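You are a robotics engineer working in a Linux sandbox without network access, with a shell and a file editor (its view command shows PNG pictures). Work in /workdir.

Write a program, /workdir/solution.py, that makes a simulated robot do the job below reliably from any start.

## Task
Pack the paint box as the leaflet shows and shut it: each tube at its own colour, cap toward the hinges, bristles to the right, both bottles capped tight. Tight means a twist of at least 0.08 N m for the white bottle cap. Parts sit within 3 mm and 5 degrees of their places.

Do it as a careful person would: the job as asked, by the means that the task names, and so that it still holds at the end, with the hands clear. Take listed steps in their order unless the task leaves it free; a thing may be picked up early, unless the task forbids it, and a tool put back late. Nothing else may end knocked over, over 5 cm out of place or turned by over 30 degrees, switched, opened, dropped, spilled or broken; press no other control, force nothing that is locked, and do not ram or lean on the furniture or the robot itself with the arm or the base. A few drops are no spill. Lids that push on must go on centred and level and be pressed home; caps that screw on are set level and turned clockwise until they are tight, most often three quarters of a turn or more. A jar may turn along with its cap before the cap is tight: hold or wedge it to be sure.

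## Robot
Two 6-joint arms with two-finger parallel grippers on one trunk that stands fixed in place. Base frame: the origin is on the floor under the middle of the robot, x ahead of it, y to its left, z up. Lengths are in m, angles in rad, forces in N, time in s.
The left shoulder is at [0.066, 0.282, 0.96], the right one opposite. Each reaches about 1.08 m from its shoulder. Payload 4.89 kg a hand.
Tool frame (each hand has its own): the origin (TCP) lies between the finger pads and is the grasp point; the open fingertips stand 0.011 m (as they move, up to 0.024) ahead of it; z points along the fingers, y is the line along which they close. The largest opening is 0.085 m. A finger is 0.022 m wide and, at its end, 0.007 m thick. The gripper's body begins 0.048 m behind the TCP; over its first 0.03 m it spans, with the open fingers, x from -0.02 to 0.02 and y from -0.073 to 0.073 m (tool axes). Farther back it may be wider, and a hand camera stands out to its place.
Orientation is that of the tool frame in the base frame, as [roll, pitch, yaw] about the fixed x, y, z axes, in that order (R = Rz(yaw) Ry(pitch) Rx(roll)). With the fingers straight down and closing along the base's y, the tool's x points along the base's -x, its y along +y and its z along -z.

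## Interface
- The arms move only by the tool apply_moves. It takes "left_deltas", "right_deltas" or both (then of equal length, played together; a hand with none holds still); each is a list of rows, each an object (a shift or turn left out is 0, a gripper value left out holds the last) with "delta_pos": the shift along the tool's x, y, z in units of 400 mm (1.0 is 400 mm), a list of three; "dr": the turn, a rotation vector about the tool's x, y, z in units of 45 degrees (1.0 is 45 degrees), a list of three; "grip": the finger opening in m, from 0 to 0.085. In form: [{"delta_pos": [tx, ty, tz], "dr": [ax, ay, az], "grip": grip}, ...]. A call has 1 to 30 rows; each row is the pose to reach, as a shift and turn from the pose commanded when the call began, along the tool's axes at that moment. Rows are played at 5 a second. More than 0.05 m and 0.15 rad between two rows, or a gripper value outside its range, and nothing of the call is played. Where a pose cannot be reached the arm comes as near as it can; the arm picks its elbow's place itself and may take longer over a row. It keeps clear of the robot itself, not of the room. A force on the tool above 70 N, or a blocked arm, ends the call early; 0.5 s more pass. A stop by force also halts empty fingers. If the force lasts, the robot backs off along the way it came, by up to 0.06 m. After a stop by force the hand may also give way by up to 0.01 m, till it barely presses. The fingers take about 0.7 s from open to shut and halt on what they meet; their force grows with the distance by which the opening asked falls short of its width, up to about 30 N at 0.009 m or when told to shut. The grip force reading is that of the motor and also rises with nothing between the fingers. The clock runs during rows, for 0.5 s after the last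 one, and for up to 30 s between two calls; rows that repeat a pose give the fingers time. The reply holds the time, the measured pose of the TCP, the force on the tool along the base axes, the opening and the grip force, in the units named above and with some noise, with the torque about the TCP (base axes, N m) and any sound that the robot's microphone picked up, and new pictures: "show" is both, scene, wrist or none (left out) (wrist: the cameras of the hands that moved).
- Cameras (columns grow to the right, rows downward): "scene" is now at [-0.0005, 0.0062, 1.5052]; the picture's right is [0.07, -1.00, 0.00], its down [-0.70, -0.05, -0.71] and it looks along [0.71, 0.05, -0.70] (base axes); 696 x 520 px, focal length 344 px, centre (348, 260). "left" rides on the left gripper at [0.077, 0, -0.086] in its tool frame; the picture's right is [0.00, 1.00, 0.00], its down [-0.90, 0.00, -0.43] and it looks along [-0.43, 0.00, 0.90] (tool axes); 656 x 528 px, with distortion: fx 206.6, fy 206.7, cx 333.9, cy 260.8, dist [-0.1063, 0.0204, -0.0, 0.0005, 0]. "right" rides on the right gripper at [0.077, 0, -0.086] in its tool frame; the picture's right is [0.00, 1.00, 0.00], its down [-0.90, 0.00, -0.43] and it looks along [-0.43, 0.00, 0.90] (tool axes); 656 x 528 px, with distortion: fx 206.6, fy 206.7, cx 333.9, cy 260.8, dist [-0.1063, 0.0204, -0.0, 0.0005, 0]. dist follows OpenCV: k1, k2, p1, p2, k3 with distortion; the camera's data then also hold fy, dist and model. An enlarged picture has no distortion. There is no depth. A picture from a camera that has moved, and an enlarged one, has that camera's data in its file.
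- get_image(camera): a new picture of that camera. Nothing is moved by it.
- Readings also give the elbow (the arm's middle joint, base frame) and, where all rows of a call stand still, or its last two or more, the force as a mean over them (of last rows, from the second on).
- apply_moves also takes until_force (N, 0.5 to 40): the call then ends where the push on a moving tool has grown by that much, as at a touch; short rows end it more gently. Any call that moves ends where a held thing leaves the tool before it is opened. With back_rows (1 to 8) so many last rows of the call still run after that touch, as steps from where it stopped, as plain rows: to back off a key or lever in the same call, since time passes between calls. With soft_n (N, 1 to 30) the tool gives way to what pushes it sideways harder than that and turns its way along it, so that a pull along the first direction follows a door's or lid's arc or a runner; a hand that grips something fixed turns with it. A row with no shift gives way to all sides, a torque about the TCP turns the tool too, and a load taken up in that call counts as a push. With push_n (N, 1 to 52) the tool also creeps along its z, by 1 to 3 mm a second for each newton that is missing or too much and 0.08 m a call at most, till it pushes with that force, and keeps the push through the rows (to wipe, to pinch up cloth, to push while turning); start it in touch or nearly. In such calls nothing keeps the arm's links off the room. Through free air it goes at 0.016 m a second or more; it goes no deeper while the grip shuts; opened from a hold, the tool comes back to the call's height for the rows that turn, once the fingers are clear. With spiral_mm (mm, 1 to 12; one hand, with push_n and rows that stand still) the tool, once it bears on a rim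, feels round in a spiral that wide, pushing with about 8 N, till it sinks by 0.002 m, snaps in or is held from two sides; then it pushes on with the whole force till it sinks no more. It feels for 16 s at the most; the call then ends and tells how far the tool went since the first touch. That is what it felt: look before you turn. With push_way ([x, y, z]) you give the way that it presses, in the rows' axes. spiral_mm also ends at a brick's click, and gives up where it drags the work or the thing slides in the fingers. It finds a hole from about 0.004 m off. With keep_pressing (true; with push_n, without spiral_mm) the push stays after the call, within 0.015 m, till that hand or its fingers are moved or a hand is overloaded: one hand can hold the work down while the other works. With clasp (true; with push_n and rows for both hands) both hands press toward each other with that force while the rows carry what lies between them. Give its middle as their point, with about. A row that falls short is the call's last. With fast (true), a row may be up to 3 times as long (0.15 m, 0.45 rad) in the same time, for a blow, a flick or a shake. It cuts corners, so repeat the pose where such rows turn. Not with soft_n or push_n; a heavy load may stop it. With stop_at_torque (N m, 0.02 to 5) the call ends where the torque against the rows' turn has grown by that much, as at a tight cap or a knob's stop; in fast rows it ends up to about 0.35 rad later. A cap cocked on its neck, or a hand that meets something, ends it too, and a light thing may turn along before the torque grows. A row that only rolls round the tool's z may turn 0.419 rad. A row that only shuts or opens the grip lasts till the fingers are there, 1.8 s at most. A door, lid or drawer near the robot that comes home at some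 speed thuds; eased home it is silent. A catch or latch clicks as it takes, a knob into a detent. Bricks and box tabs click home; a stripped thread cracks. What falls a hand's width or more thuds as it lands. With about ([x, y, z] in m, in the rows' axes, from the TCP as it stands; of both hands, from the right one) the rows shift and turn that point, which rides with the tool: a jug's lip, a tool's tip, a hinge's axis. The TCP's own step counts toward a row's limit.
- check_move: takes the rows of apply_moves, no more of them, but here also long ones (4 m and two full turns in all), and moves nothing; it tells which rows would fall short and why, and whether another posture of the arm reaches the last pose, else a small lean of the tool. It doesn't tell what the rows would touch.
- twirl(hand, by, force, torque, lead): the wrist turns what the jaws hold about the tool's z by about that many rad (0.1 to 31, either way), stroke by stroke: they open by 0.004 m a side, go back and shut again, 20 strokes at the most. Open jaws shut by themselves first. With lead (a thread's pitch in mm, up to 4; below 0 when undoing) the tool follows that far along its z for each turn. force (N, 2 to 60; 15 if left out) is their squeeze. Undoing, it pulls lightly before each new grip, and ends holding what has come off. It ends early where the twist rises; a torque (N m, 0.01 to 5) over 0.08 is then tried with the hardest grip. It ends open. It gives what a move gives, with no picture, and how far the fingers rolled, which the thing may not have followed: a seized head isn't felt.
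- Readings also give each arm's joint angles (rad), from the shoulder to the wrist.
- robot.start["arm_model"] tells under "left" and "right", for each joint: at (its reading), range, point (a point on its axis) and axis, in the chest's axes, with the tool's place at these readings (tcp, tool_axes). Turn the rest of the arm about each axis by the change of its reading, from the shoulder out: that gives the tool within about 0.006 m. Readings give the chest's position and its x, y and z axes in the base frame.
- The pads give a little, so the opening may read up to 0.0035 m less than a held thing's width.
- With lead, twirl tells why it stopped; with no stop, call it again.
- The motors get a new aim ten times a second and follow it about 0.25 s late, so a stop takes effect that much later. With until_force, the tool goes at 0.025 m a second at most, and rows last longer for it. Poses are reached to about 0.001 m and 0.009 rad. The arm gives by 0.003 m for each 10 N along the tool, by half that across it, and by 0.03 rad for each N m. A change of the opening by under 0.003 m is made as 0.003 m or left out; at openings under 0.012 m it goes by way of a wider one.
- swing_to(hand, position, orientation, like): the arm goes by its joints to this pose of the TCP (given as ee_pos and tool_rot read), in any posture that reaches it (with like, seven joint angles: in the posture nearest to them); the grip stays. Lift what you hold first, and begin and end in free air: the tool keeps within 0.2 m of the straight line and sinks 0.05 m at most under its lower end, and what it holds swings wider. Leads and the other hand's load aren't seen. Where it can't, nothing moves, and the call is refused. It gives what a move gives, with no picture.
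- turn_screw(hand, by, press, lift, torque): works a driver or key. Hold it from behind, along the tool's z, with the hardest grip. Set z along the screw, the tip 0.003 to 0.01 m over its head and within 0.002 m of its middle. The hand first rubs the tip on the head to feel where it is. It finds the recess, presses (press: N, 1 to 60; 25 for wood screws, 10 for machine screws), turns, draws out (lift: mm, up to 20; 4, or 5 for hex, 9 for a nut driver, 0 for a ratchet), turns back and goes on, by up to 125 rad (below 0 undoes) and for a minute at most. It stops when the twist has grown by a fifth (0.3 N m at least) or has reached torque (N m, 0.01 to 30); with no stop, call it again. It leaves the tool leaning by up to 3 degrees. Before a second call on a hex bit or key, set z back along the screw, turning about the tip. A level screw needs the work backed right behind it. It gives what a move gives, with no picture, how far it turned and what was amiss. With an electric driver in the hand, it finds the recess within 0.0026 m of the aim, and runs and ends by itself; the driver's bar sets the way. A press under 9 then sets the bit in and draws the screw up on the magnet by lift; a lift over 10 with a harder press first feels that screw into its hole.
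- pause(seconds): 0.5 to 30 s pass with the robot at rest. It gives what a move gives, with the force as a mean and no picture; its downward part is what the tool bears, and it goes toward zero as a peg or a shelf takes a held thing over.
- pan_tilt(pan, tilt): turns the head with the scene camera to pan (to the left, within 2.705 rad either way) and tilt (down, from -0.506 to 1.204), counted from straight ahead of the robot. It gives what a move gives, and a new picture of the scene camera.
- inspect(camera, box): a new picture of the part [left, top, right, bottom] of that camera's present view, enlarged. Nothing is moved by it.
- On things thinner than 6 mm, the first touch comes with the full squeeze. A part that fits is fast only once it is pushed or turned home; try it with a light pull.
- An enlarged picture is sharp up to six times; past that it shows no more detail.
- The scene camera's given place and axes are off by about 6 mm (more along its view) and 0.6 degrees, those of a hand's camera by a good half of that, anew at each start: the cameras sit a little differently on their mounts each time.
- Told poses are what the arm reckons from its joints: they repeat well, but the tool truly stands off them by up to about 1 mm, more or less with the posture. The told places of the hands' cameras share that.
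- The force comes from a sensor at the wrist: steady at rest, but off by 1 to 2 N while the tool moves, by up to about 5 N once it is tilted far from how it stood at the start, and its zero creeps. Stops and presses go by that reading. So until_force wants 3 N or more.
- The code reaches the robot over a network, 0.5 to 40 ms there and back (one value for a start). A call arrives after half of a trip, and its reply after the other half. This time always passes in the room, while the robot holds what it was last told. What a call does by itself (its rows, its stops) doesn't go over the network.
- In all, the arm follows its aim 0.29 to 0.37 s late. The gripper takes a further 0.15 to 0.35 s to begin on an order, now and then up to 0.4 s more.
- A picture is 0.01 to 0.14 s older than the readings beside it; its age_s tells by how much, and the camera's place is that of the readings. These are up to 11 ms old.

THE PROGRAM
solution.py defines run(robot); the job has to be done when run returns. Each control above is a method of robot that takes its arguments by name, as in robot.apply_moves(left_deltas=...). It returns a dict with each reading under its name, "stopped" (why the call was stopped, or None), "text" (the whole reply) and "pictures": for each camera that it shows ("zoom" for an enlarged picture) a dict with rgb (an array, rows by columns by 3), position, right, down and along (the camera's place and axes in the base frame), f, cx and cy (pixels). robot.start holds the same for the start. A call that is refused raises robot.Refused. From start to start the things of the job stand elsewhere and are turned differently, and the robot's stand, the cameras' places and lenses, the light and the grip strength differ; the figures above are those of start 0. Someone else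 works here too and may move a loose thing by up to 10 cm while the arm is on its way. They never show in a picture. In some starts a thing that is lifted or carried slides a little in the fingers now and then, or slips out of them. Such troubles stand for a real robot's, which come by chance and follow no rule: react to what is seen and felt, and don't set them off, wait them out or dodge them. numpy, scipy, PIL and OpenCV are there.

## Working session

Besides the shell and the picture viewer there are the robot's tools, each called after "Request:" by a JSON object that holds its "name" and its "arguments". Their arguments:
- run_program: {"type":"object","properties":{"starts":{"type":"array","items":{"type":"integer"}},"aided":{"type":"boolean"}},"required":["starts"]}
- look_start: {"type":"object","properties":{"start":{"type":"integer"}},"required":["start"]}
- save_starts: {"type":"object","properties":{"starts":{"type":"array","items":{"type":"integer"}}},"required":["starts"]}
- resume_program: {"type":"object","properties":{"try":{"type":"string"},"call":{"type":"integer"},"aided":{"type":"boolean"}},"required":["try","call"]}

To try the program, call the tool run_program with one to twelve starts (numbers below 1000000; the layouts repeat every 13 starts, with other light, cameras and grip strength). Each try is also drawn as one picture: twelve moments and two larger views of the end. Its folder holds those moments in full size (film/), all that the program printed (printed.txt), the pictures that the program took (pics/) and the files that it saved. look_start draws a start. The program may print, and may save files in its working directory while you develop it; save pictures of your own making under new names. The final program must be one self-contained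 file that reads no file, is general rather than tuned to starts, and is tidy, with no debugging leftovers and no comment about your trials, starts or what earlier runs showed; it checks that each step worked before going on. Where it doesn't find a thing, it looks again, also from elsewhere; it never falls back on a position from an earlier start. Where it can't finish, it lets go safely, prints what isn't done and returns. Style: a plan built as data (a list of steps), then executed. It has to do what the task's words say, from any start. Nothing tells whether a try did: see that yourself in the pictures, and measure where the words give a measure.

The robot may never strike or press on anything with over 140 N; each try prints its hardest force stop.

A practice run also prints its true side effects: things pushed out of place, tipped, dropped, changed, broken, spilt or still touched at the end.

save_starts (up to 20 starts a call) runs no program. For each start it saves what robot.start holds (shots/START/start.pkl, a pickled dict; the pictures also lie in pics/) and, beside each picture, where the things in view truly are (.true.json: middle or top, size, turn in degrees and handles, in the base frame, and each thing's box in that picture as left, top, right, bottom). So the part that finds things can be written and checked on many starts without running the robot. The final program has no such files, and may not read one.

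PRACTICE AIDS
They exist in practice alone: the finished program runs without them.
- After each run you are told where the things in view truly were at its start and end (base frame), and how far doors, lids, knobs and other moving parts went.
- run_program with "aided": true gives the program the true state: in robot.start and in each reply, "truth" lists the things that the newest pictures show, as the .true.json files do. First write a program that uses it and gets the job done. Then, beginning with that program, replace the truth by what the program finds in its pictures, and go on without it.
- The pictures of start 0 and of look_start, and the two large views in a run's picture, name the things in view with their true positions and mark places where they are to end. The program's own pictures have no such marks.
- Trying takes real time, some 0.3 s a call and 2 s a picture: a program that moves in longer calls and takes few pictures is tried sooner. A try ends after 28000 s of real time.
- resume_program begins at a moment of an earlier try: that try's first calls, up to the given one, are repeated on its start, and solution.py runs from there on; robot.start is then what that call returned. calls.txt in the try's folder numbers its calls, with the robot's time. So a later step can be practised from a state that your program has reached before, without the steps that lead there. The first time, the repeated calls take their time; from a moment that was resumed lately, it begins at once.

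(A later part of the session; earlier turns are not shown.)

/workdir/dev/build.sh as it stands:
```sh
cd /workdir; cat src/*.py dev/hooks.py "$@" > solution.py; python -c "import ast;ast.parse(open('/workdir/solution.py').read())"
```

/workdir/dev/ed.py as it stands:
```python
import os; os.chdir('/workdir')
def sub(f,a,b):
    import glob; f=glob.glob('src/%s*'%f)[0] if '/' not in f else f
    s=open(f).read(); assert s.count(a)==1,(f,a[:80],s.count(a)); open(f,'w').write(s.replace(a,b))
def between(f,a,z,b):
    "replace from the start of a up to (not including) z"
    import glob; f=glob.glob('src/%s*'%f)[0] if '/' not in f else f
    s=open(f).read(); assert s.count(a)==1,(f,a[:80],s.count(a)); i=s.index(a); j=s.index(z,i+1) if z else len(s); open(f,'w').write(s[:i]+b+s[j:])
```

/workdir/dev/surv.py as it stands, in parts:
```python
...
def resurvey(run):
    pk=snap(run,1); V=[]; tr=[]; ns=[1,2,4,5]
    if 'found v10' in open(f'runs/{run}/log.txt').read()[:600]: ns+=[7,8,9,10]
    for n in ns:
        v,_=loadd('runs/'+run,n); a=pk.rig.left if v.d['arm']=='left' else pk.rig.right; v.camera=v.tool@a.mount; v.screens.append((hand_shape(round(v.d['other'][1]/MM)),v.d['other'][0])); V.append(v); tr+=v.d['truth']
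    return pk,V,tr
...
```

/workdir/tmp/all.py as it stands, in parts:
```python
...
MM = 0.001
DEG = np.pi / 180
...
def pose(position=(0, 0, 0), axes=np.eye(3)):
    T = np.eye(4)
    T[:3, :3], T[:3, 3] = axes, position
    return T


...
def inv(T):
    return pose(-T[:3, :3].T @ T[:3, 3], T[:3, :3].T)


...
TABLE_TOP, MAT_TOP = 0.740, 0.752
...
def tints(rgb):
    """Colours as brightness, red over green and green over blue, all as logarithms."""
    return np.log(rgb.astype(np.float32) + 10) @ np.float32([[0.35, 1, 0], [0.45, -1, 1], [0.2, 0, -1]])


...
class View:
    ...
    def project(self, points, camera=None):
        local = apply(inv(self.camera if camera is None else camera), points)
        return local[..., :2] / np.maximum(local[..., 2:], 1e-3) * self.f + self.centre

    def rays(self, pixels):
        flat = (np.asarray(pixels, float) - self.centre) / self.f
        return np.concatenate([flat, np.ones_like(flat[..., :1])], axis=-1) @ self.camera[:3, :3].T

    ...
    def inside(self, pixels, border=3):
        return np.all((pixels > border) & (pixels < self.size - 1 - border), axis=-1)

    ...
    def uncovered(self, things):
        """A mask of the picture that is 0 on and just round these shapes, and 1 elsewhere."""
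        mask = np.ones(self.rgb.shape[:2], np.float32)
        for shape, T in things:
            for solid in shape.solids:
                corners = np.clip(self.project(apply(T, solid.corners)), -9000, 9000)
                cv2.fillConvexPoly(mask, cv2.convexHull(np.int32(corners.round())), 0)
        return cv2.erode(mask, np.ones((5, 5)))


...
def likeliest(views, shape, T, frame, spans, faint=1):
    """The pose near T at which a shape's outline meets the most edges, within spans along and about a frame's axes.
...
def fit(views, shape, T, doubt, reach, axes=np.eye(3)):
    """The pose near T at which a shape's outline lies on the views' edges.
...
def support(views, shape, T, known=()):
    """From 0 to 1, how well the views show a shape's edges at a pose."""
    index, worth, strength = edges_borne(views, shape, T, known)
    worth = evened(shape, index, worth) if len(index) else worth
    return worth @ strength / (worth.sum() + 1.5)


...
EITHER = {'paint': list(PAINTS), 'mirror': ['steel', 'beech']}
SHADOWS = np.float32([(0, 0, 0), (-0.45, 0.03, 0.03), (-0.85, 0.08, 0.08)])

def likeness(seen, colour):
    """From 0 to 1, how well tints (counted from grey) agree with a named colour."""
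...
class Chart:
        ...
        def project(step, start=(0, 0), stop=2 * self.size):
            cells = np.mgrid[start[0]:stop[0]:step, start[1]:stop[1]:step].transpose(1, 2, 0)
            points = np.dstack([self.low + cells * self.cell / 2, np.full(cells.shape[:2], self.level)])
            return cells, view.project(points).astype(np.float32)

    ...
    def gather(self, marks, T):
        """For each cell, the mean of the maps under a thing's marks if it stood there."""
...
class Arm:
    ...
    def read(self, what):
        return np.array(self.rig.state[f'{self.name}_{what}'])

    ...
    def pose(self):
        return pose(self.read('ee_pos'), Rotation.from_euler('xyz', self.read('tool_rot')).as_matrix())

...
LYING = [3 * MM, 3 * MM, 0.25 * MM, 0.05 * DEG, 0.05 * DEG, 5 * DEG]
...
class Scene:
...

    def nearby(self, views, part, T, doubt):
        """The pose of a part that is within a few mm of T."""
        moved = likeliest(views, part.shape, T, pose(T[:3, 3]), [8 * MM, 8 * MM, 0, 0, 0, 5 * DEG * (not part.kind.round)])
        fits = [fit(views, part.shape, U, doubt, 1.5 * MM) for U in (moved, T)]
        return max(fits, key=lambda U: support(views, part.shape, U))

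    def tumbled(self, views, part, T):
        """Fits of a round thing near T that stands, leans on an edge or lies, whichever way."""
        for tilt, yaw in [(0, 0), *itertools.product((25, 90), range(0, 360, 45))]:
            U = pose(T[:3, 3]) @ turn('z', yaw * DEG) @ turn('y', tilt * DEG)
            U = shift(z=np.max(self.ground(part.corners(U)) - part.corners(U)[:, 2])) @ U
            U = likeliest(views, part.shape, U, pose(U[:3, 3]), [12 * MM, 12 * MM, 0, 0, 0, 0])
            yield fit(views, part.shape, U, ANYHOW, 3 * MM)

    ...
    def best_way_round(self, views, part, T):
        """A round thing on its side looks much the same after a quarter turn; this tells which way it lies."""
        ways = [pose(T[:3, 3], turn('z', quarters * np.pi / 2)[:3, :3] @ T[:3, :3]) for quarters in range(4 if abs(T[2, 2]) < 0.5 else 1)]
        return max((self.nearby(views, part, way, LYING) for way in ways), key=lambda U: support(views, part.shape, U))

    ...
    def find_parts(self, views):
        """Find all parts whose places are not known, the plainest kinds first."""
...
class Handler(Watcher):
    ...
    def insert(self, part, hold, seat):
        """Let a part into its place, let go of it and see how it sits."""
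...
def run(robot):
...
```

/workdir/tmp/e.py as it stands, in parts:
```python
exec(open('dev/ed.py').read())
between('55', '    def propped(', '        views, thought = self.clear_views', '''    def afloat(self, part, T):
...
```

```bash
cd /workdir && for r in runs/045*; do echo $r $(stat -c %y $r/s00.pkl | cut -c12-19) $(stat -c %y $r/v001.pkl | cut -c12-19) $(stat -c %y $r/log.txt | cut -c12-19) $(ls -t $r | head -1) $(stat -c %y $r/$(ls -t $r | head -1) | cut -c12-19); done; ls -la runs/045_start80; cat runs/045_start80/printed.txt 2>/dev/null; dmesg 2>&1 | tail -5; for r in runs/039*; do echo $r $(stat -c %y $r/s00.pkl | cut -c12-19) $(stat -c %y $r/s01.pkl | cut -c12-19) $(stat -c %y $r/log.txt | cut -c12-19); done; r=runs/045_start86; for n in 00 01 02 03 10 22; do stat -c %y $r/s$n.pkl | cut -c12-19; done; stat -c %y $r/v010.pkl $r/v011.pkl
```

```text
runs/045_start80 04:02:43 04:02:53 04:05:01 log.txt 04:05:01
runs/045_start81 04:03:22 04:03:35 04:14:04 log.txt 04:14:04
runs/045_start83 04:02:45 04:02:56 04:05:07 log.txt 04:05:07
runs/045_start84 04:03:23 04:03:34 04:06:01 log.txt 04:06:01
runs/045_start85 04:02:46 04:02:55 04:05:01 log.txt 04:05:01
runs/045_start86 04:02:46 04:02:57 05:06:56 film 05:07:59
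runs/045_start87 04:02:26 04:02:34 04:04:16 log.txt 04:04:16
runs/045_start88 04:03:23 04:03:35 04:05:52 log.txt 04:05:52
runs/045_start89 04:02:26 04:02:33 04:04:06 v010.pkl 04:04:58
runs/045_start90 04:02:26 04:02:33 04:03:57 v010.pkl 04:04:50
runs/045_start91 04:03:24 04:03:35 04:05:49 log.txt 04:05:49
runs/045_start92 04:02:26 04:02:35 04:04:19 log.txt 04:04:19
total 936
drwxr-xr-x   4 agent agent   4096 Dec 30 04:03 .
drwxr-xr-x 126 agent agent   4096 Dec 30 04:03 ..
drwxr-xr-x   2 agent agent   4096 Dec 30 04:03 .link
-rw-r--r--   1 agent agent    216 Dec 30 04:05 log.txt
drwxr-xr-x   2 agent agent   4096 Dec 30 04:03 pics
-rw-r--r--   1 agent agent      0 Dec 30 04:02 printed.txt
-rw-r--r--   1 agent agent   7605 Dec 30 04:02 s00.pkl
-rw-r--r--   1 agent agent 128636 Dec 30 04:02 solution.py
-rw-r--r--   1 agent agent 127189 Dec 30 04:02 v001.pkl
-rw-r--r--   1 agent agent 135279 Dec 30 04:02 v002.pkl
-rw-r--r--   1 agent agent 131619 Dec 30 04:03 v003.pkl
-rw-r--r--   1 agent agent 136317 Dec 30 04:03 v004.pkl
-rw-r--r--   1 agent agent 128383 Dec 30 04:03 v005.pkl
-rw-r--r--   1 agent agent 119612 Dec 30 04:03 v006.pkl
bash: line 392: dmesg: command not found
runs/039_start53 00:22:53 00:28:01 00:58:41
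runs/039_start65 00:23:17 00:28:36 00:56:16
runs/039_start66 00:23:19 00:28:37 01:07:24
runs/039_start69 00:22:56 00:28:09 00:57:01
runs/039_start70 00:23:19 00:28:33 00:59:22
runs/039_start71 00:22:56 00:27:53 00:49:50
runs/039_start75 00:22:56 00:27:54 00:57:35
runs/039_start79 00:23:19 00:28:33 00:47:29
04:02:46
04:17:31
04:28:56
04:30:59
04:41:51
05:04:59
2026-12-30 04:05:44.971460967 +0000
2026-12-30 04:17:40.355245200 +0000
```

```bash
cd /workdir && cat dev/surv.py | head -40; sed -n 60,164p src/35_search.py
```

```text
# offline survey of saved runs against truth
exec(open('dev/lib.py').read())
def resurvey(run):
    pk=snap(run,1); V=[]; tr=[]; ns=[1,2,4,5]
    if 'found v10' in open(f'runs/{run}/log.txt').read()[:600]: ns+=[7,8,9,10]
    for n in ns:
        v,_=loadd('runs/'+run,n); a=pk.rig.left if v.d['arm']=='left' else pk.rig.right; v.camera=v.tool@a.mount; v.screens.append((hand_shape(round(v.d['other'][1]/MM)),v.d['other'][0])); V.append(v); tr+=v.d['truth']
    return pk,V,tr
if __name__=='__main__':
  for run in sys.argv[1:]:
    pk,V,tr=resurvey(run); S=Scene(); S.find_box(V[:4]); S.find_bench(V[:4]); S.find_table(V[:4]); S.refit_box(V[:4]); S.refit_lid(V[:4]); S.find_parts(V)
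    out=[]
    for p in S.parts:
        c=[np.array(a['centre']) for a in tr if a['name'].split()[-1]==p.name.split()[-1] and (p.paint=='paint' or p.paint in a['name'])]
        if p.pose is None: out.append(p.name+' missing')
        elif c:
            e=min((p.pose[:3,3]-q for q in c),key=np.linalg.norm)*1000
            if np.linalg.norm(e)>4.5: out.append('%s %s'%(p.name,e.round()))
    print(run,S.table_seen,show(S.table)[[0,1,5]],'mat %.2f'%grade([v.among(S.case()) for v in V[:4]],MAT.shape,S.bench),dv(inv(pk.scene.bench)@S.bench)[[0,1,5]],out,flush=True)
def scattered(points, count):
    """The indices of so many points that lie far apart."""
    chosen, nearest = [], np.full(len(points), np.inf)
    while len(chosen) < min(count, len(points)):
        chosen.append(int(nearest.argmax()))
        nearest = np.minimum(nearest, np.linalg.norm(points - points[chosen[-1]], axis=1))
    return chosen


class Chart:
    """Views laid flat over a part of the table, as maps of their edges and colours at any height."""

    def __init__(self, views, low, high, cell, level=MAT_TOP + 3 * MM):
        self.views, self.low, self.cell, self.level = views, np.array(low), cell, level
        self.size = np.ceil((np.array(high) - low) / cell).astype(int)
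        self.flats, self.maps = [self.flatten(view) for view in views], {}

    def flatten(self, view):
        """A view's layers at twice the chart's fineness, cut down to the piece that it covers."""
        def project(step, start=(0, 0), stop=2 * self.size):
            cells = np.mgrid[start[0]:stop[0]:step, start[1]:stop[1]:step].transpose(1, 2, 0)
            points = np.dstack([self.low + cells * self.cell / 2, np.full(cells.shape[:2], self.level)])
            return cells, view.project(points).astype(np.float32)

        cells, pixels = project(8)
        covered = cells[view.inside(pixels, -20)] if view.inside(pixels, -20).any() else cells[0, :1]
        start = np.maximum(covered.min(0) - 8, 0)
        pixels = project(1, start, np.minimum(covered.max(0) + 8, 2 * self.size))[1]
        blur = 0.2 * self.cell * view.f / (view.camera[2, 3] - self.level)
        tones = sample(cv2.GaussianBlur(2 * view.tones - view.tones.mean(2, keepdims=True), (0, 0), blur), pixels)
        dx, dy = (cv2.Sobel(tones, -1, *order, scale=1 / 8) for order in ((0, 1), (1, 0)))
        xx, xy, yy = (np.sum(a * b, axis=2) for a, b in ((dx, dx), (dx, dy), (dy, dy)))
        slopes = [np.sqrt(np.maximum(xx * c * c + 2 * xy * c * s + yy * s * s, 0))
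                  for c, s in np.float32([(np.cos(a), np.sin(a)) for a in np.arange(8) * np.pi / 8])]
        layers = {'tints': sample(view.tints, pixels) - view.grey, 'pixels': pixels, 'start': start,
                  'seen': view.inside(pixels, 1) * sample(view.uncovered(view.screens), pixels)}
        crest, square = xx + yy, np.ones((3, 3))
        crest = crest > 0.7 * cv2.dilate(crest, square)
        for way in range(8):
            clear = crest * np.maximum(slopes[way] - 1.3 * slopes[way - 4], 0) ** 2
            layers[way] = np.uint8(255 * cv2.blur(cv2.dilate(clear / (clear + 0.12), square), (3, 3)))
        return layers

    def blank_out(self, things):
        """Leave out of later searches what these shapes cover."""
        for view, layers in zip(self.views, self.flats):
            layers['seen'] *= sample(view.uncovered(things), layers['pixels'])
        self.maps = {}

    def map(self, what, height):
        """How strongly each cell shows an edge in one of eight directions, or a named colour, as 0 to 255."""
        step = round((height - self.level) / (2 * self.cell))
        if (what, step) not in self.maps:
            total, seen = 0, 0
            for view, layers in zip(self.views, self.flats):
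                if what not in layers:
                    layers[what] = np.uint8(255 * likeness(layers['tints'], what))
                above = view.camera[2, 3] - self.level
                scale = above / (above - step * 2 * self.cell)
                foot = (view.camera[:2, 3] - self.low) * 2 / self.cell * (1 - scale) - layers['start']
                warp = np.array([[2 * scale, 0, foot[1]], [0, 2 * scale, foot[0]]])
                strength, inside = (cv2.warpAffine(layers[name], warp, self.size[::-1], flags=cv2.WARP_INVERSE_MAP | 1)
                                    for name in (what, 'seen'))
                total, seen = total + strength * inside, seen + inside
            self.maps[what, step] = np.uint8(total / np.maximum(seen, 1))
        return self.maps[what, step]

    def gather(self, marks, T):
        """For each cell, the mean of the maps under a thing's marks if it stood there."""
        total = np.zeros(self.size, np.uint16)
        points = apply(T, [point for point, _ in marks])
        for (i, j), height, (_, what) in zip(np.round(points[:, :2] / self.cell).astype(int), points[:, 2], marks):
            rows, columns = self.size - (abs(i), abs(j))
            if rows > 0 and columns > 0:
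                total[max(-i, 0):, max(-j, 0):][:rows, :columns] += self.map(what, height)[max(i, 0):, max(j, 0):][:rows, :columns]
        return total * np.float32(1 / 255 / len(marks))

    def search(self, kind, height, most, allowed=None):
        """The likeliest poses of a kind of thing that stands on a level at that height, with their scores.

        allowed tells for an array of places whether the thing's middle may be there.
        """
        found, places = [], self.low + self.cell * np.mgrid[:self.size[0], :self.size[1]].transpose(1, 2, 0)
        for lie, (resting, fold) in enumerate(kind.lies):
            edges, angles, faces = stencil(kind, lie)
            count = int(np.ceil(2 * np.pi / fold * kind.radius / (1.5 * self.cell))) if fold else 1
            best, yaws = np.zeros(self.size, np.float32), np.zeros(self.size, np.float32)
            for yaw in np.arange(count) * 2 * np.pi / max(fold, 1) / count:
                T = shift(z=height) @ turn('z', yaw)
                ways = np.round((angles + yaw) / (np.pi / 8)).astype(int) % 8
                score = self.gather(list(zip(edges, ways.tolist())), T) * self.gather(faces, T)
                np.putmask(yaws, score > best, yaw)
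                np.maximum(best, score, out=best)
            if allowed:
                best *= allowed(places)
            peaks = np.argwhere((best == cv2.dilate(best, np.ones((15, 15)))) & (best > 0.03))
            found += [(best[i, j], pose((*places[i, j], height)) @ turn('z', yaws[i, j]) @ resting)
                      for i, j in peaks[np.argsort(-best[tuple(peaks.T)])[:most]]]
        return sorted(found, key=lambda pair: -pair[0])


def name_paints(seen, paints):
    """Which of the paints each of these tints is, no paint twice."""
    distances = np.linalg.norm((np.array(seen)[:, None] - [PAINTS[paint] for paint in paints]) * (0.4, 1, 1), axis=2)
    return [paints[index] for index in linear_sum_assignment(distances ** 2)[1]]
```

```bash
cd /workdir && grep -n "\.tints\|\.rgb\|\.flats\|uncovered" src/*.py dev/hooks.py dev/lib.py | cut -c1-170; sed -n 30,160p src/10_geom.py
```

```text
src/30_vision.py:12:    seen = np.vstack([view.tints.reshape(-1, 3) for view in views])
src/30_vision.py:20:        self.rgb, self.camera, self.screens, self.grey = picture['rgb'], camera, list(screens), grey
src/30_vision.py:22:        self.size = np.array(self.rgb.shape[1::-1])
src/30_vision.py:23:        self.tints = tints(cv2.GaussianBlur(self.rgb, (0, 0), 0.8))
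src/30_vision.py:24:        self.tones = cv2.GaussianBlur(np.sqrt(self.rgb.astype(np.float32) + 4), (0, 0), 0.9)
src/30_vision.py:57:    def uncovered(self, things):
src/30_vision.py:59:        mask = np.ones(self.rgb.shape[:2], np.float32)
src/30_vision.py:244:    return view.tints[rows, columns] - view.grey, np.where((names == 'steel') & outward, 'mirror', names)
src/35_search.py:75:        self.flats, self.maps = [self.flatten(view) for view in views], {}
src/35_search.py:94:        layers = {'tints': sample(view.tints, pixels) - view.grey, 'pixels': pixels, 'start': start,
src/35_search.py:95:                  'seen': view.inside(pixels, 1) * sample(view.uncovered(view.screens), pixels)}
src/35_search.py:105:        for view, layers in zip(self.views, self.flats):
src/35_search.py:106:            layers['seen'] *= sample(view.uncovered(things), layers['pixels'])
src/35_search.py:114:            for view, layers in zip(self.views, self.flats):
src/55_scene.py:122:            uncovered = [view.among([(LID, T)] + self.loose()) for view in views]
src/55_scene.py:123:            return explained(views, LID, T) + explained(uncovered, BOX.shape, self.box)
dev/hooks.py:37:    pickle.dump(dict(jpg=cv2.imencode('.jpg', v.rgb, [1, 97])[1], f=v.f, cx=v.centre[0] + .5, cy=v.centre[1] + .5, tool=v.tool, mount=self.mount, width=se
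dev/lib.py:8:    im=cv2.resize(v.rgb[...,::-1],None,fx=sc,fy=sc,interpolation=cv2.INTER_CUBIC).copy()
dev/lib.py:43:    i,w=support(v,shape,T); im=cv2.resize(np.uint8(255*(v.rgb[...,::-1]/255)**gain),None,fx=sc,fy=sc,interpolation=cv2.INTER_CUBIC); P=(v.project(apply(T,sh
dev/lib.py:53:    im=cv2.resize(np.uint8(255*(v.rgb[...,::-1]/255)**gain),None,fx=sc,fy=sc,interpolation=cv2.INTER_CUBIC); P=(P+.5)*sc-.5

def shift(x=0.0, y=0.0, z=0.0):
    return pose((x, y, z))


def turn(axis, angle):
    return pose(axes=Rotation.from_euler(axis, angle).as_matrix())


def nudge(six):
    """The pose of a shift followed by a rotation vector."""
    return pose(six[:3], Rotation.from_rotvec(six[3:6]).as_matrix())


def six_of(T):
    return np.r_[T[:3, 3], Rotation.from_matrix(T[:3, :3]).as_rotvec()]


def inv(T):
    return pose(-T[:3, :3].T @ T[:3, 3], T[:3, :3].T)


def apply(T, points):
    return np.asarray(points) @ T[:3, :3].T + T[:3, 3]


def unit(v):
    return v / np.maximum(np.linalg.norm(v, axis=-1, keepdims=True), 1e-12)


def gap(A, B):
    """Distance and angle between two poses."""
    six = six_of(inv(A) @ B)
    return np.linalg.norm(six[:3]), np.linalg.norm(six[3:])


def heading(T):
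    return np.arctan2(T[1, 0], T[0, 0])


def levelled(T, height):
    return pose((*T[:2, 3], height)) @ turn('z', heading(T))


class Solid:
    """A convex body of one colour, given by its corners in mm."""

    def __init__(self, corners, colour=None):
        hull = ConvexHull(np.asarray(corners, float) * MM)
        self.corners, self.colour = hull.points[hull.vertices], colour
        self.planes = hull.equations[np.unique(hull.equations.round(6), axis=0, return_index=True)[1]]
        self.edges = []
        for face, others in enumerate(hull.neighbors):
            for corner, other in enumerate(others):
                normals = hull.equations[[face, other], :3]
                if other > face and normals[0] @ normals[1] < 0.99999:
                    self.edges.append(np.r_[hull.points[np.delete(hull.simplices[face], corner)], normals])


def block(xs, ys, zs, colour=None):
    return Solid(list(itertools.product(xs, ys, zs)), colour)


def ring(axis, at, half_a, half_b=None, sides=24):
    """The corners of an ellipse round an axis (0, 1 or 2), at a place along that axis."""
    angles = np.arange(sides) * 2 * np.pi / sides
    flat = np.c_[half_a * np.cos(angles), (half_a if half_b is None else half_b) * np.sin(angles)]
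    return np.insert(flat, axis, at, axis=1)


def lathe(axis, colour, *sections):
    return Solid(np.vstack([ring(axis, *section) for section in sections]), colour)


def spread(start, end, spacing):
    count = max(1, int(round(np.linalg.norm(end - start) / spacing)))
    return start + (end - start) * ((np.arange(count) + 0.5) / count)[:, None]


class Shape:
    """A rigid thing made of convex solids, with sample points along its edges."""

    def __init__(self, solids, spacing=2 * MM):
        self.solids = solids
        self.corners = np.vstack([solid.corners for solid in solids])
        self.low = np.array([solid.corners.min(0) for solid in solids])
        self.high = np.array([solid.corners.max(0) for solid in solids])
        rows = [np.r_[point, unit(edge[1] - edge[0]), edge[2], edge[3], index]
                for index, solid in enumerate(solids) for edge in solid.edges
                for point in spread(edge[0], edge[1], spacing)]
        self.points, self.tangents, self.side_a, self.side_b, owner = np.split(np.array(rows), [3, 6, 9, 12], axis=1)
        self.owner = owner[:, 0].astype(int)
        self.crease = np.sum(self.side_a * self.side_b, axis=1) < np.cos(28 * DEG)

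    def cast(self, eye, rays):
        """For rays from one point: how far along each the shape is met, on which solid, and its normal there."""
        reach, which, normal = np.full(len(rays), np.inf), np.full(len(rays), -1), np.zeros((len(rays), 3))
        middles = (self.low + self.high) / 2 - eye
        spare = np.sum(middles ** 2 - (self.high - self.low) ** 2 / 4, axis=1)
        passing = np.maximum(middles @ unit(rays).T, 0) ** 2 > spare[:, None]
        for index in np.flatnonzero(passing.any(1)):
            solid, near = self.solids[index], np.flatnonzero(passing[index])
            slope = rays[near] @ solid.planes[:, :3].T
            slope[np.abs(slope) < 1e-12] = 1e-12
            at = -(solid.planes[:, :3] @ eye + solid.planes[:, 3]) / slope
            entries = np.where(slope < 0, at, -np.inf)
            enter, leave = entries.max(1), np.where(slope > 0, at, np.inf).min(1)
            met = (enter < leave) & (enter > 0) & (enter < reach[near])
            reach[near[met]], which[near[met]] = enter[met], index
            normal[near[met]] = solid.planes[entries[met].argmax(1), :3]
        return reach, which, normal

    def clearance(self, points, limit):
        """About how far the nearest of the points is outside the shape (negative inside), up to a limit."""
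        points = points[np.all((points > self.low.min(0) - limit) & (points < self.high.max(0) + limit), axis=1)]
        if len(points) == 0:
            return limit
        near = np.all((self.high > points.min(0) - limit) & (self.low < points.max(0) + limit), axis=1)
        planes = [self.solids[index].planes for index in np.flatnonzero(near)]
        return min([limit] + [(points @ p[:, :3].T + p[:, 3]).max(1).min() for p in planes])


def room(shape, T, things, limit=0.02, least=0.0):
    """About how much room is left between a shape and other things, told only between a least value and a limit."""
    for other, U in things:
        between = inv(U) @ T
        corners = apply(between, shape.corners)
        if np.all(corners.max(0) > other.low.min(0) - limit) and np.all(corners.min(0) < other.high.max(0) + limit):
            limit = other.clearance(apply(between, shape.points), limit) if limit > least else limit
            limit = shape.clearance(apply(inv(between), other.points), limit) if limit > least else limit
    return limit
```

```bash
cd /workdir && cat > dev/t91.py <<'EOF'
import cProfile,pstats
exec(open('dev/surv.py').read().split("if __name__")[0])
pk,V,tr=resurvey(sys.argv[1]); S=pk.scene
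for p in S.parts: p.pose=None
cProfile.run('S.find_parts(V)','tmp/prof')
pstats.Stats('tmp/prof').sort_stats('cumtime').print_stats(28)
EOF
python dev/t91.py 039_start53 | cut -c1-140 | tail -34
```

```text
   Ordered by: cumulative time
   List reduced from 305 to 28 due to restriction <28>

   ncalls  tottime  percall  cumtime  percall filename:lineno(function)
        1    0.000    0.000   97.463   97.463 {built-in method builtins.exec}
        1    0.000    0.000   97.463   97.463 <string>:1(<module>)
        1    0.000    0.000   97.462   97.462 /workdir/tmp/all.py:1348(find_parts)
        7    0.001    0.000   96.629   13.804 /workdir/tmp/all.py:1282(candidates)
        7    0.006    0.001   82.636   11.805 /workdir/tmp/all.py:1312(borne_out)
     9774    2.164    0.000   60.101    0.006 /workdir/tmp/all.py:491(outline)
     8792    1.011    0.000   56.414    0.006 /workdir/tmp/all.py:527(match)
   123485   22.967    0.000   49.705    0.000 /workdir/tmp/all.py:124(cast)
468408/463507    0.092    0.000   49.193    0.000 {built-in method builtins.max}
       34    0.001    0.000   48.822    1.436 /workdir/tmp/all.py:1295(best_way_round)
      119    0.003    0.000   45.751    0.384 /workdir/tmp/all.py:1232(nearby)
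      149    0.001    0.000   44.838    0.301 /workdir/tmp/all.py:1298(<genexpr>)
      389    0.247    0.001   44.762    0.115 /workdir/tmp/all.py:588(fit)
     6828    0.127    0.000   42.928    0.006 /workdir/tmp/all.py:574(sight_planes)
   907880   33.911    0.000   33.911    0.000 {method 'reduce' of 'numpy.ufunc' objects}
      491    0.024    0.000   27.406    0.056 /workdir/tmp/all.py:691(support)
      491    3.381    0.007   27.362    0.056 /workdir/tmp/all.py:666(edges_borne)
      138    0.007    0.000   17.042    0.123 /workdir/tmp/all.py:1224(grade)
      138    0.059    0.000   17.026    0.123 /workdir/tmp/all.py:725(grade)
       15    0.678    0.045   13.991    0.933 /workdir/tmp/all.py:838(search)
     3606    5.974    0.002   12.354    0.003 /workdir/tmp/all.py:828(gather)
     6522    1.314    0.000   12.011    0.002 /workdir/tmp/all.py:467(open_to)
   144253    0.090    0.000   10.623    0.000 {method 'max' of 'numpy.ndarray' objects}
   144189    0.083    0.000   10.466    0.000 {method 'min' of 'numpy.ndarray' objects}
      238    0.001    0.000    8.055    0.034 /workdir/tmp/all.py:1236(<lambda>)
```

```bash
cd /workdir && (python dev/surv.py 039_start53 039_start65 045_start86 039_start75 > tmp/surv_old.txt &) ; sleep 5; cat > tmp/e1.py <<'EOF'
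exec(open('dev/ed.py').read())
between('10','''            slope = rays[near] @ solid.planes[:, :3].T''','''        return reach, which, normal''','''            slope = solid.planes[:, :3] @ rays[near].T
            slope[np.abs(slope) < 1e-12] = 1e-12
            at = -(solid.planes[:, :3] @ eye + solid.planes[:, 3])[:, None] / slope
            entries = np.where(slope < 0, at, -np.inf)
            enter, leave = entries.max(0), np.where(slope > 0, at, np.inf).min(0)
            met = (enter < leave) & (enter > 0) & (enter < reach[near])
            reach[near[met]], which[near[met]] = enter[met], index
            normal[near[met]] = solid.planes[entries[:, met].argmax(0), :3]
''')
sub('10',"[(points @ p[:, :3].T + p[:, 3]).max(1).min() for p in planes]","[(p[:, :3] @ points.T + p[:, 3:]).max(0).min() for p in planes]")
sub('30',"np.vstack([view.tints.reshape(-1, 3) for view in views])","np.vstack([tints(view.smooth[::2, ::2]).reshape(-1, 3) for view in views])")
sub('30',"self.tints = tints(cv2.GaussianBlur(self.rgb, (0, 0), 0.8))","self.smooth = cv2.GaussianBlur(self.rgb, (0, 0), 0.8)")
sub('30',"view.tints[rows, columns] - view.grey","tints(view.smooth[rows, columns]) - view.grey")
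sub('30','''        """A mask of the picture that is 0 on and just round these shapes, and 1 elsewhere."""
        mask = np.ones(self.rgb.shape[:2], np.float32)''','''        """A mask of the picture that is 0 at its border and on and just round these shapes, and 1 elsewhere."""
        mask = np.ones(self.rgb.shape[:2], np.uint8)''')
sub('30',"cv2.erode(mask, np.ones((5, 5)))","cv2.erode(mask, np.ones((5, 5)), borderValue=0)")
between('35','''class Chart:''','''    def gather(''','''class Sheet:
    """A view laid flat at twice a chart's fineness, and cut down to the piece of the chart that it covers."""

    def __init__(self, view, chart):
        self.view, self.chart, fine = view, chart, chart.cell / 2
        cells = np.mgrid[:2 * chart.size[0]:8, :2 * chart.size[1]:8].reshape(2, -1).T
        covered = view.inside(view.project(np.insert(chart.low + cells * fine, 2, chart.level, axis=1)), -20)
        cells = cells[covered] if covered.any() else cells[:1]
        self.start = np.maximum(cells.min(0) - 8, 0)
        self.size = np.minimum(cells.max(0) + 8, 2 * chart.size) - self.start
        x, y = chart.low + self.start * fine
        lens = np.array([(view.f, 0, view.centre[0]), (0, view.f, view.centre[1]), (0, 0, 1)])
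        self.warp = lens @ inv(view.camera)[:3] @ np.array([(0, fine, x), (fine, 0, y), (0, 0, chart.level), (0, 0, 1)])
        self.seen, self.edges = self.flat(view.uncovered(view.screens)), self.edge_layers()

    def flat(self, image):
        return cv2.warpPerspective(image, self.warp, self.size[::-1], flags=BACKWARD, borderMode=cv2.BORDER_REPLICATE)

    def edge_layers(self):
        view, square = self.view, np.ones((3, 3))
        blur = 0.2 * self.chart.cell * view.f / (view.camera[2, 3] - self.chart.level)
        xx = xy = yy = 0
        for tones in cv2.split(cv2.GaussianBlur(2 * view.tones - view.tones.mean(2, keepdims=True), (0, 0), blur)):
            dx, dy = (cv2.Sobel(self.flat(tones), -1, *order, scale=1 / 8) for order in ((0, 1), (1, 0)))
            xx, xy, yy = xx + dx * dx, xy + dx * dy, yy + dy * dy
        crest, layers = xx + yy > 0.7 * cv2.dilate(xx + yy, square), []
        for c, s in np.float32([(np.cos(angle), np.sin(angle)) for angle in np.arange(8) * np.pi / 8]):
            across = np.maximum(xx * c * c + 2 * xy * c * s + yy * s * s, 0)
            clear = crest * np.maximum(np.sqrt(across) - 1.3 * np.sqrt(np.maximum(xx + yy - across, 0)), 0) ** 2
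            layers.append(np.uint8(255 * cv2.blur(cv2.dilate(clear / (clear + 0.12), square), (3, 3))))
        return layers

    @functools.lru_cache(maxsize=24)
    def colour_layer(self, colour):
        return self.flat(np.uint8(255 * likeness(tints(self.view.smooth) - self.view.grey, colour)))

    def raised(self, what, rise):
        """A layer and the mask of what is seen, in the chart's cells, for things so far above the chart's level."""
        chart, camera = self.chart, self.view.camera
        scale = 1 / (1 - rise / (camera[2, 3] - chart.level))
        foot = (camera[:2, 3] - chart.low) * 2 / chart.cell * (1 - scale) - self.start
        warp = np.array([(2 * scale, 0, foot[1]), (0, 2 * scale, foot[0])])
        layer = self.colour_layer(what) if isinstance(what, str) else self.edges[what]
        return [cv2.warpAffine(image, warp, chart.size[::-1], flags=BACKWARD) for image in (layer, self.seen)]


class Chart:
    """Views laid flat over a part of the table, as maps of their edges and colours at any height."""

    def __init__(self, views, low, high, cell, level=MAT_TOP + 3 * MM):
        self.views, self.low, self.cell, self.level = views, np.array(low), cell, level
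        self.size = np.ceil((np.array(high) - low) / cell).astype(int)
        self.sheets, self.maps = [Sheet(view, self) for view in views], {}

    def blank_out(self, things):
        """Leave out of later searches what these shapes cover."""
        for sheet in self.sheets:
            sheet.seen *= sheet.flat(sheet.view.uncovered(things))
        self.maps = {}

    def map(self, what, height):
        """How strongly each cell shows an edge in one of eight directions, or a named colour, as 0 to 255."""
        step = round((height - self.level) / (2 * self.cell))
        if (what, step) not in self.maps:
            strength, seen = np.stack([sheet.raised(what, step * 2 * self.cell) for sheet in self.sheets], axis=1)
            self.maps[what, step] = np.uint8((strength * seen).sum(0, np.uint16) // np.maximum(seen.sum(0, np.uint16), 1))
        return self.maps[what, step]

''')
# no cache on the method (it would keep old charts alive), and no cycle between chart and sheets
sub('35','''    @functools.lru_cache(maxsize=24)
    def colour_layer(self, colour):
        return self.flat(np.uint8(255 * likeness(tints(self.view.smooth) - self.view.grey, colour)))

    def raised(self, what, rise):
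        """A layer and the mask of what is seen, in the chart's cells, for things so far above the chart's level."""
        chart, camera = self.chart, self.view.camera
''','''    def raised(self, what, chart, rise):
        """A layer and the mask of what is seen, in the chart's cells, for things so far above the chart's level."""
        if what not in self.layers:
            self.layers[what] = self.flat(np.uint8(255 * likeness(tints(self.view.smooth) - self.view.grey, what)))
        camera = self.view.camera
''')
sub('35','''        layer = self.colour_layer(what) if isinstance(what, str) else self.edges[what]
        return [cv2.warpAffine(image, warp, chart.size[::-1], flags=BACKWARD) for image in (layer, self.seen)]''','''        return [cv2.warpAffine(image, warp, chart.size[::-1], flags=BACKWARD) for image in (self.layers[what], self.seen)]''')
sub('35',"sheet.raised(what, step * 2 * self.cell)","sheet.raised(what, self, step * 2 * self.cell)")
sub('35',"self.view, self.chart, fine = view, chart, chart.cell / 2","self.view, fine = view, chart.cell / 2")
sub('35','''        self.seen, self.edges = self.flat(view.uncovered(view.screens)), self.edge_layers()''','''        self.seen = self.flat(view.uncovered(view.screens))
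        self.layers = dict(enumerate(self.edges(0.2 * chart.cell * view.f / (view.camera[2, 3] - chart.level))))''')
between('35','''    def edge_layers(self):''','''        xx = xy = yy = 0''','''    def edges(self, blur):
        """The layers of the edges that run in each of eight directions."""
        view, square = self.view, np.ones((3, 3))
''')
sub('35',"crest, layers = xx + yy > 0.7 * cv2.dilate(xx + yy, square), []","crest = xx + yy > 0.7 * cv2.dilate(xx + yy, square)")
sub('35','''            layers.append(np.uint8(255 * cv2.blur(cv2.dilate(clear / (clear + 0.12), square), (3, 3))))
        return layers
''','''            yield np.uint8(255 * cv2.blur(cv2.dilate(clear / (clear + 0.12), square), (3, 3)))
''')
sub('35','''        self.maps = {}

    def map''','''            sheet.layers = {way: sheet.layers[way] for way in range(8)}
        self.maps = {}

    def map''')
sub('35','''SHADOWS = np''','''BACKWARD = cv2.WARP_INVERSE_MAP | cv2.INTER_LINEAR
SHADOWS = np''')
sub('55','''        return max((self.nearby(views, part, way, LYING) for way in ways), key=lambda U: support(views, part.shape, U))''','''        fits = [fit(views, part.shape, self.nudged(views, part, way), LYING, 1.5 * MM) for way in ways]
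        return max(fits, key=lambda U: support(views, part.shape, U))''')
between('55','''    def nearby(self''','''    def tumbled(''','''    def nudged(self, views, part, T):
        return likeliest(views, part.shape, T, pose(T[:3, 3]), [8 * MM, 8 * MM, 0, 0, 0, 5 * DEG * (not part.kind.round)])

    def nearby(self, views, part, T, doubt):
        """The pose of a part that is within a few mm of T."""
        fits = [fit(views, part.shape, U, doubt, 1.5 * MM) for U in (self.nudged(views, part, T), T)]
        return max(fits, key=lambda U: support(views, part.shape, U))

''')
EOF
python tmp/e1.py; python dev/t90.py 045_start86; sleep 200; cat tmp/surv_old.txt
```

```text
import peak MB 100 now 100 cpu 1
views 8 peak MB 161 now 161 cpu 1
box peak MB 184 now 178 cpu 5
bench peak MB 184 now 182 cpu 9
table peak MB 184 now 182 cpu 12
lid peak MB 184 now 182 cpu 14
tube maps 87 peak MB 285 now 254 cpu 29
bottle maps 108 peak MB 317 now 289 cpu 42
brush maps 57 peak MB 317 now 275 cpu 55
cap maps 63 peak MB 317 now 283 cpu 105
keeper bar maps 20 peak MB 326 now 298 cpu 130
divider maps 36 peak MB 326 now 298 cpu 137
dipper maps 71 peak MB 326 now 293 cpu 214
parts peak MB 326 now 293 cpu 214
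039_start53 True [839.86   0.58 -90.04] mat 0.53 [-0.1 -0.   0. ] ['brush [39. -0. -2.]', 'keeper bar [-0.  3. -5.]']
039_start65 True [841.15  51.55 -89.99] mat 0.66 [ 0.1  0.  -0. ] ['brush [40. -2.  0.]']
```

```bash
cd /workdir && time python dev/surv.py 039_start53 039_start65 045_start86 039_start75; echo; cat tmp/surv_old.txt; pgrep -fa surv.py
```

```text
039_start53 True [839.86   0.58 -90.04] mat 0.53 [-0.1 -0.   0. ] ['brush [39. -0. -2.]', 'keeper bar [-0.  3. -5.]']
039_start65 True [841.15  51.55 -89.99] mat 0.66 [ 0.1  0.  -0. ] ['brush [40. -2.  0.]']
045_start86 True [841.08 100.19 -90.04] mat 0.56 [-0.4 -0.1 -0. ] ['brush [41. -1. -0.]']
039_start75 True [840.27 -50.46 -90.06] mat 0.74 [-0.1  0.  -0. ] ['brush [39. -4. -2.]']

039_start53 True [839.86   0.58 -90.04] mat 0.53 [-0.1 -0.   0. ] ['brush [39. -0. -2.]', 'keeper bar [-0.  3. -5.]']
039_start65 True [841.15  51.55 -89.99] mat 0.66 [ 0.1  0.  -0. ] ['brush [40. -2.  0.]']
045_start86 True [841.08 100.19 -90.04] mat 0.56 [-0.4 -0.1 -0. ] ['brush [41. -1. -0.]']
039_start75 True [840.27 -50.46 -90.06] mat 0.74 [-0.1  0.  -0. ] ['brush [39. -4. -2.]']
real	5m34.307s
user	7m31.074s
sys	0m2.524s
```

```bash
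cd /workdir && sh dev/build.sh && rm -rf runs/045_start8[0-57-9] runs/045_start9*
```

```text
(no output)
```

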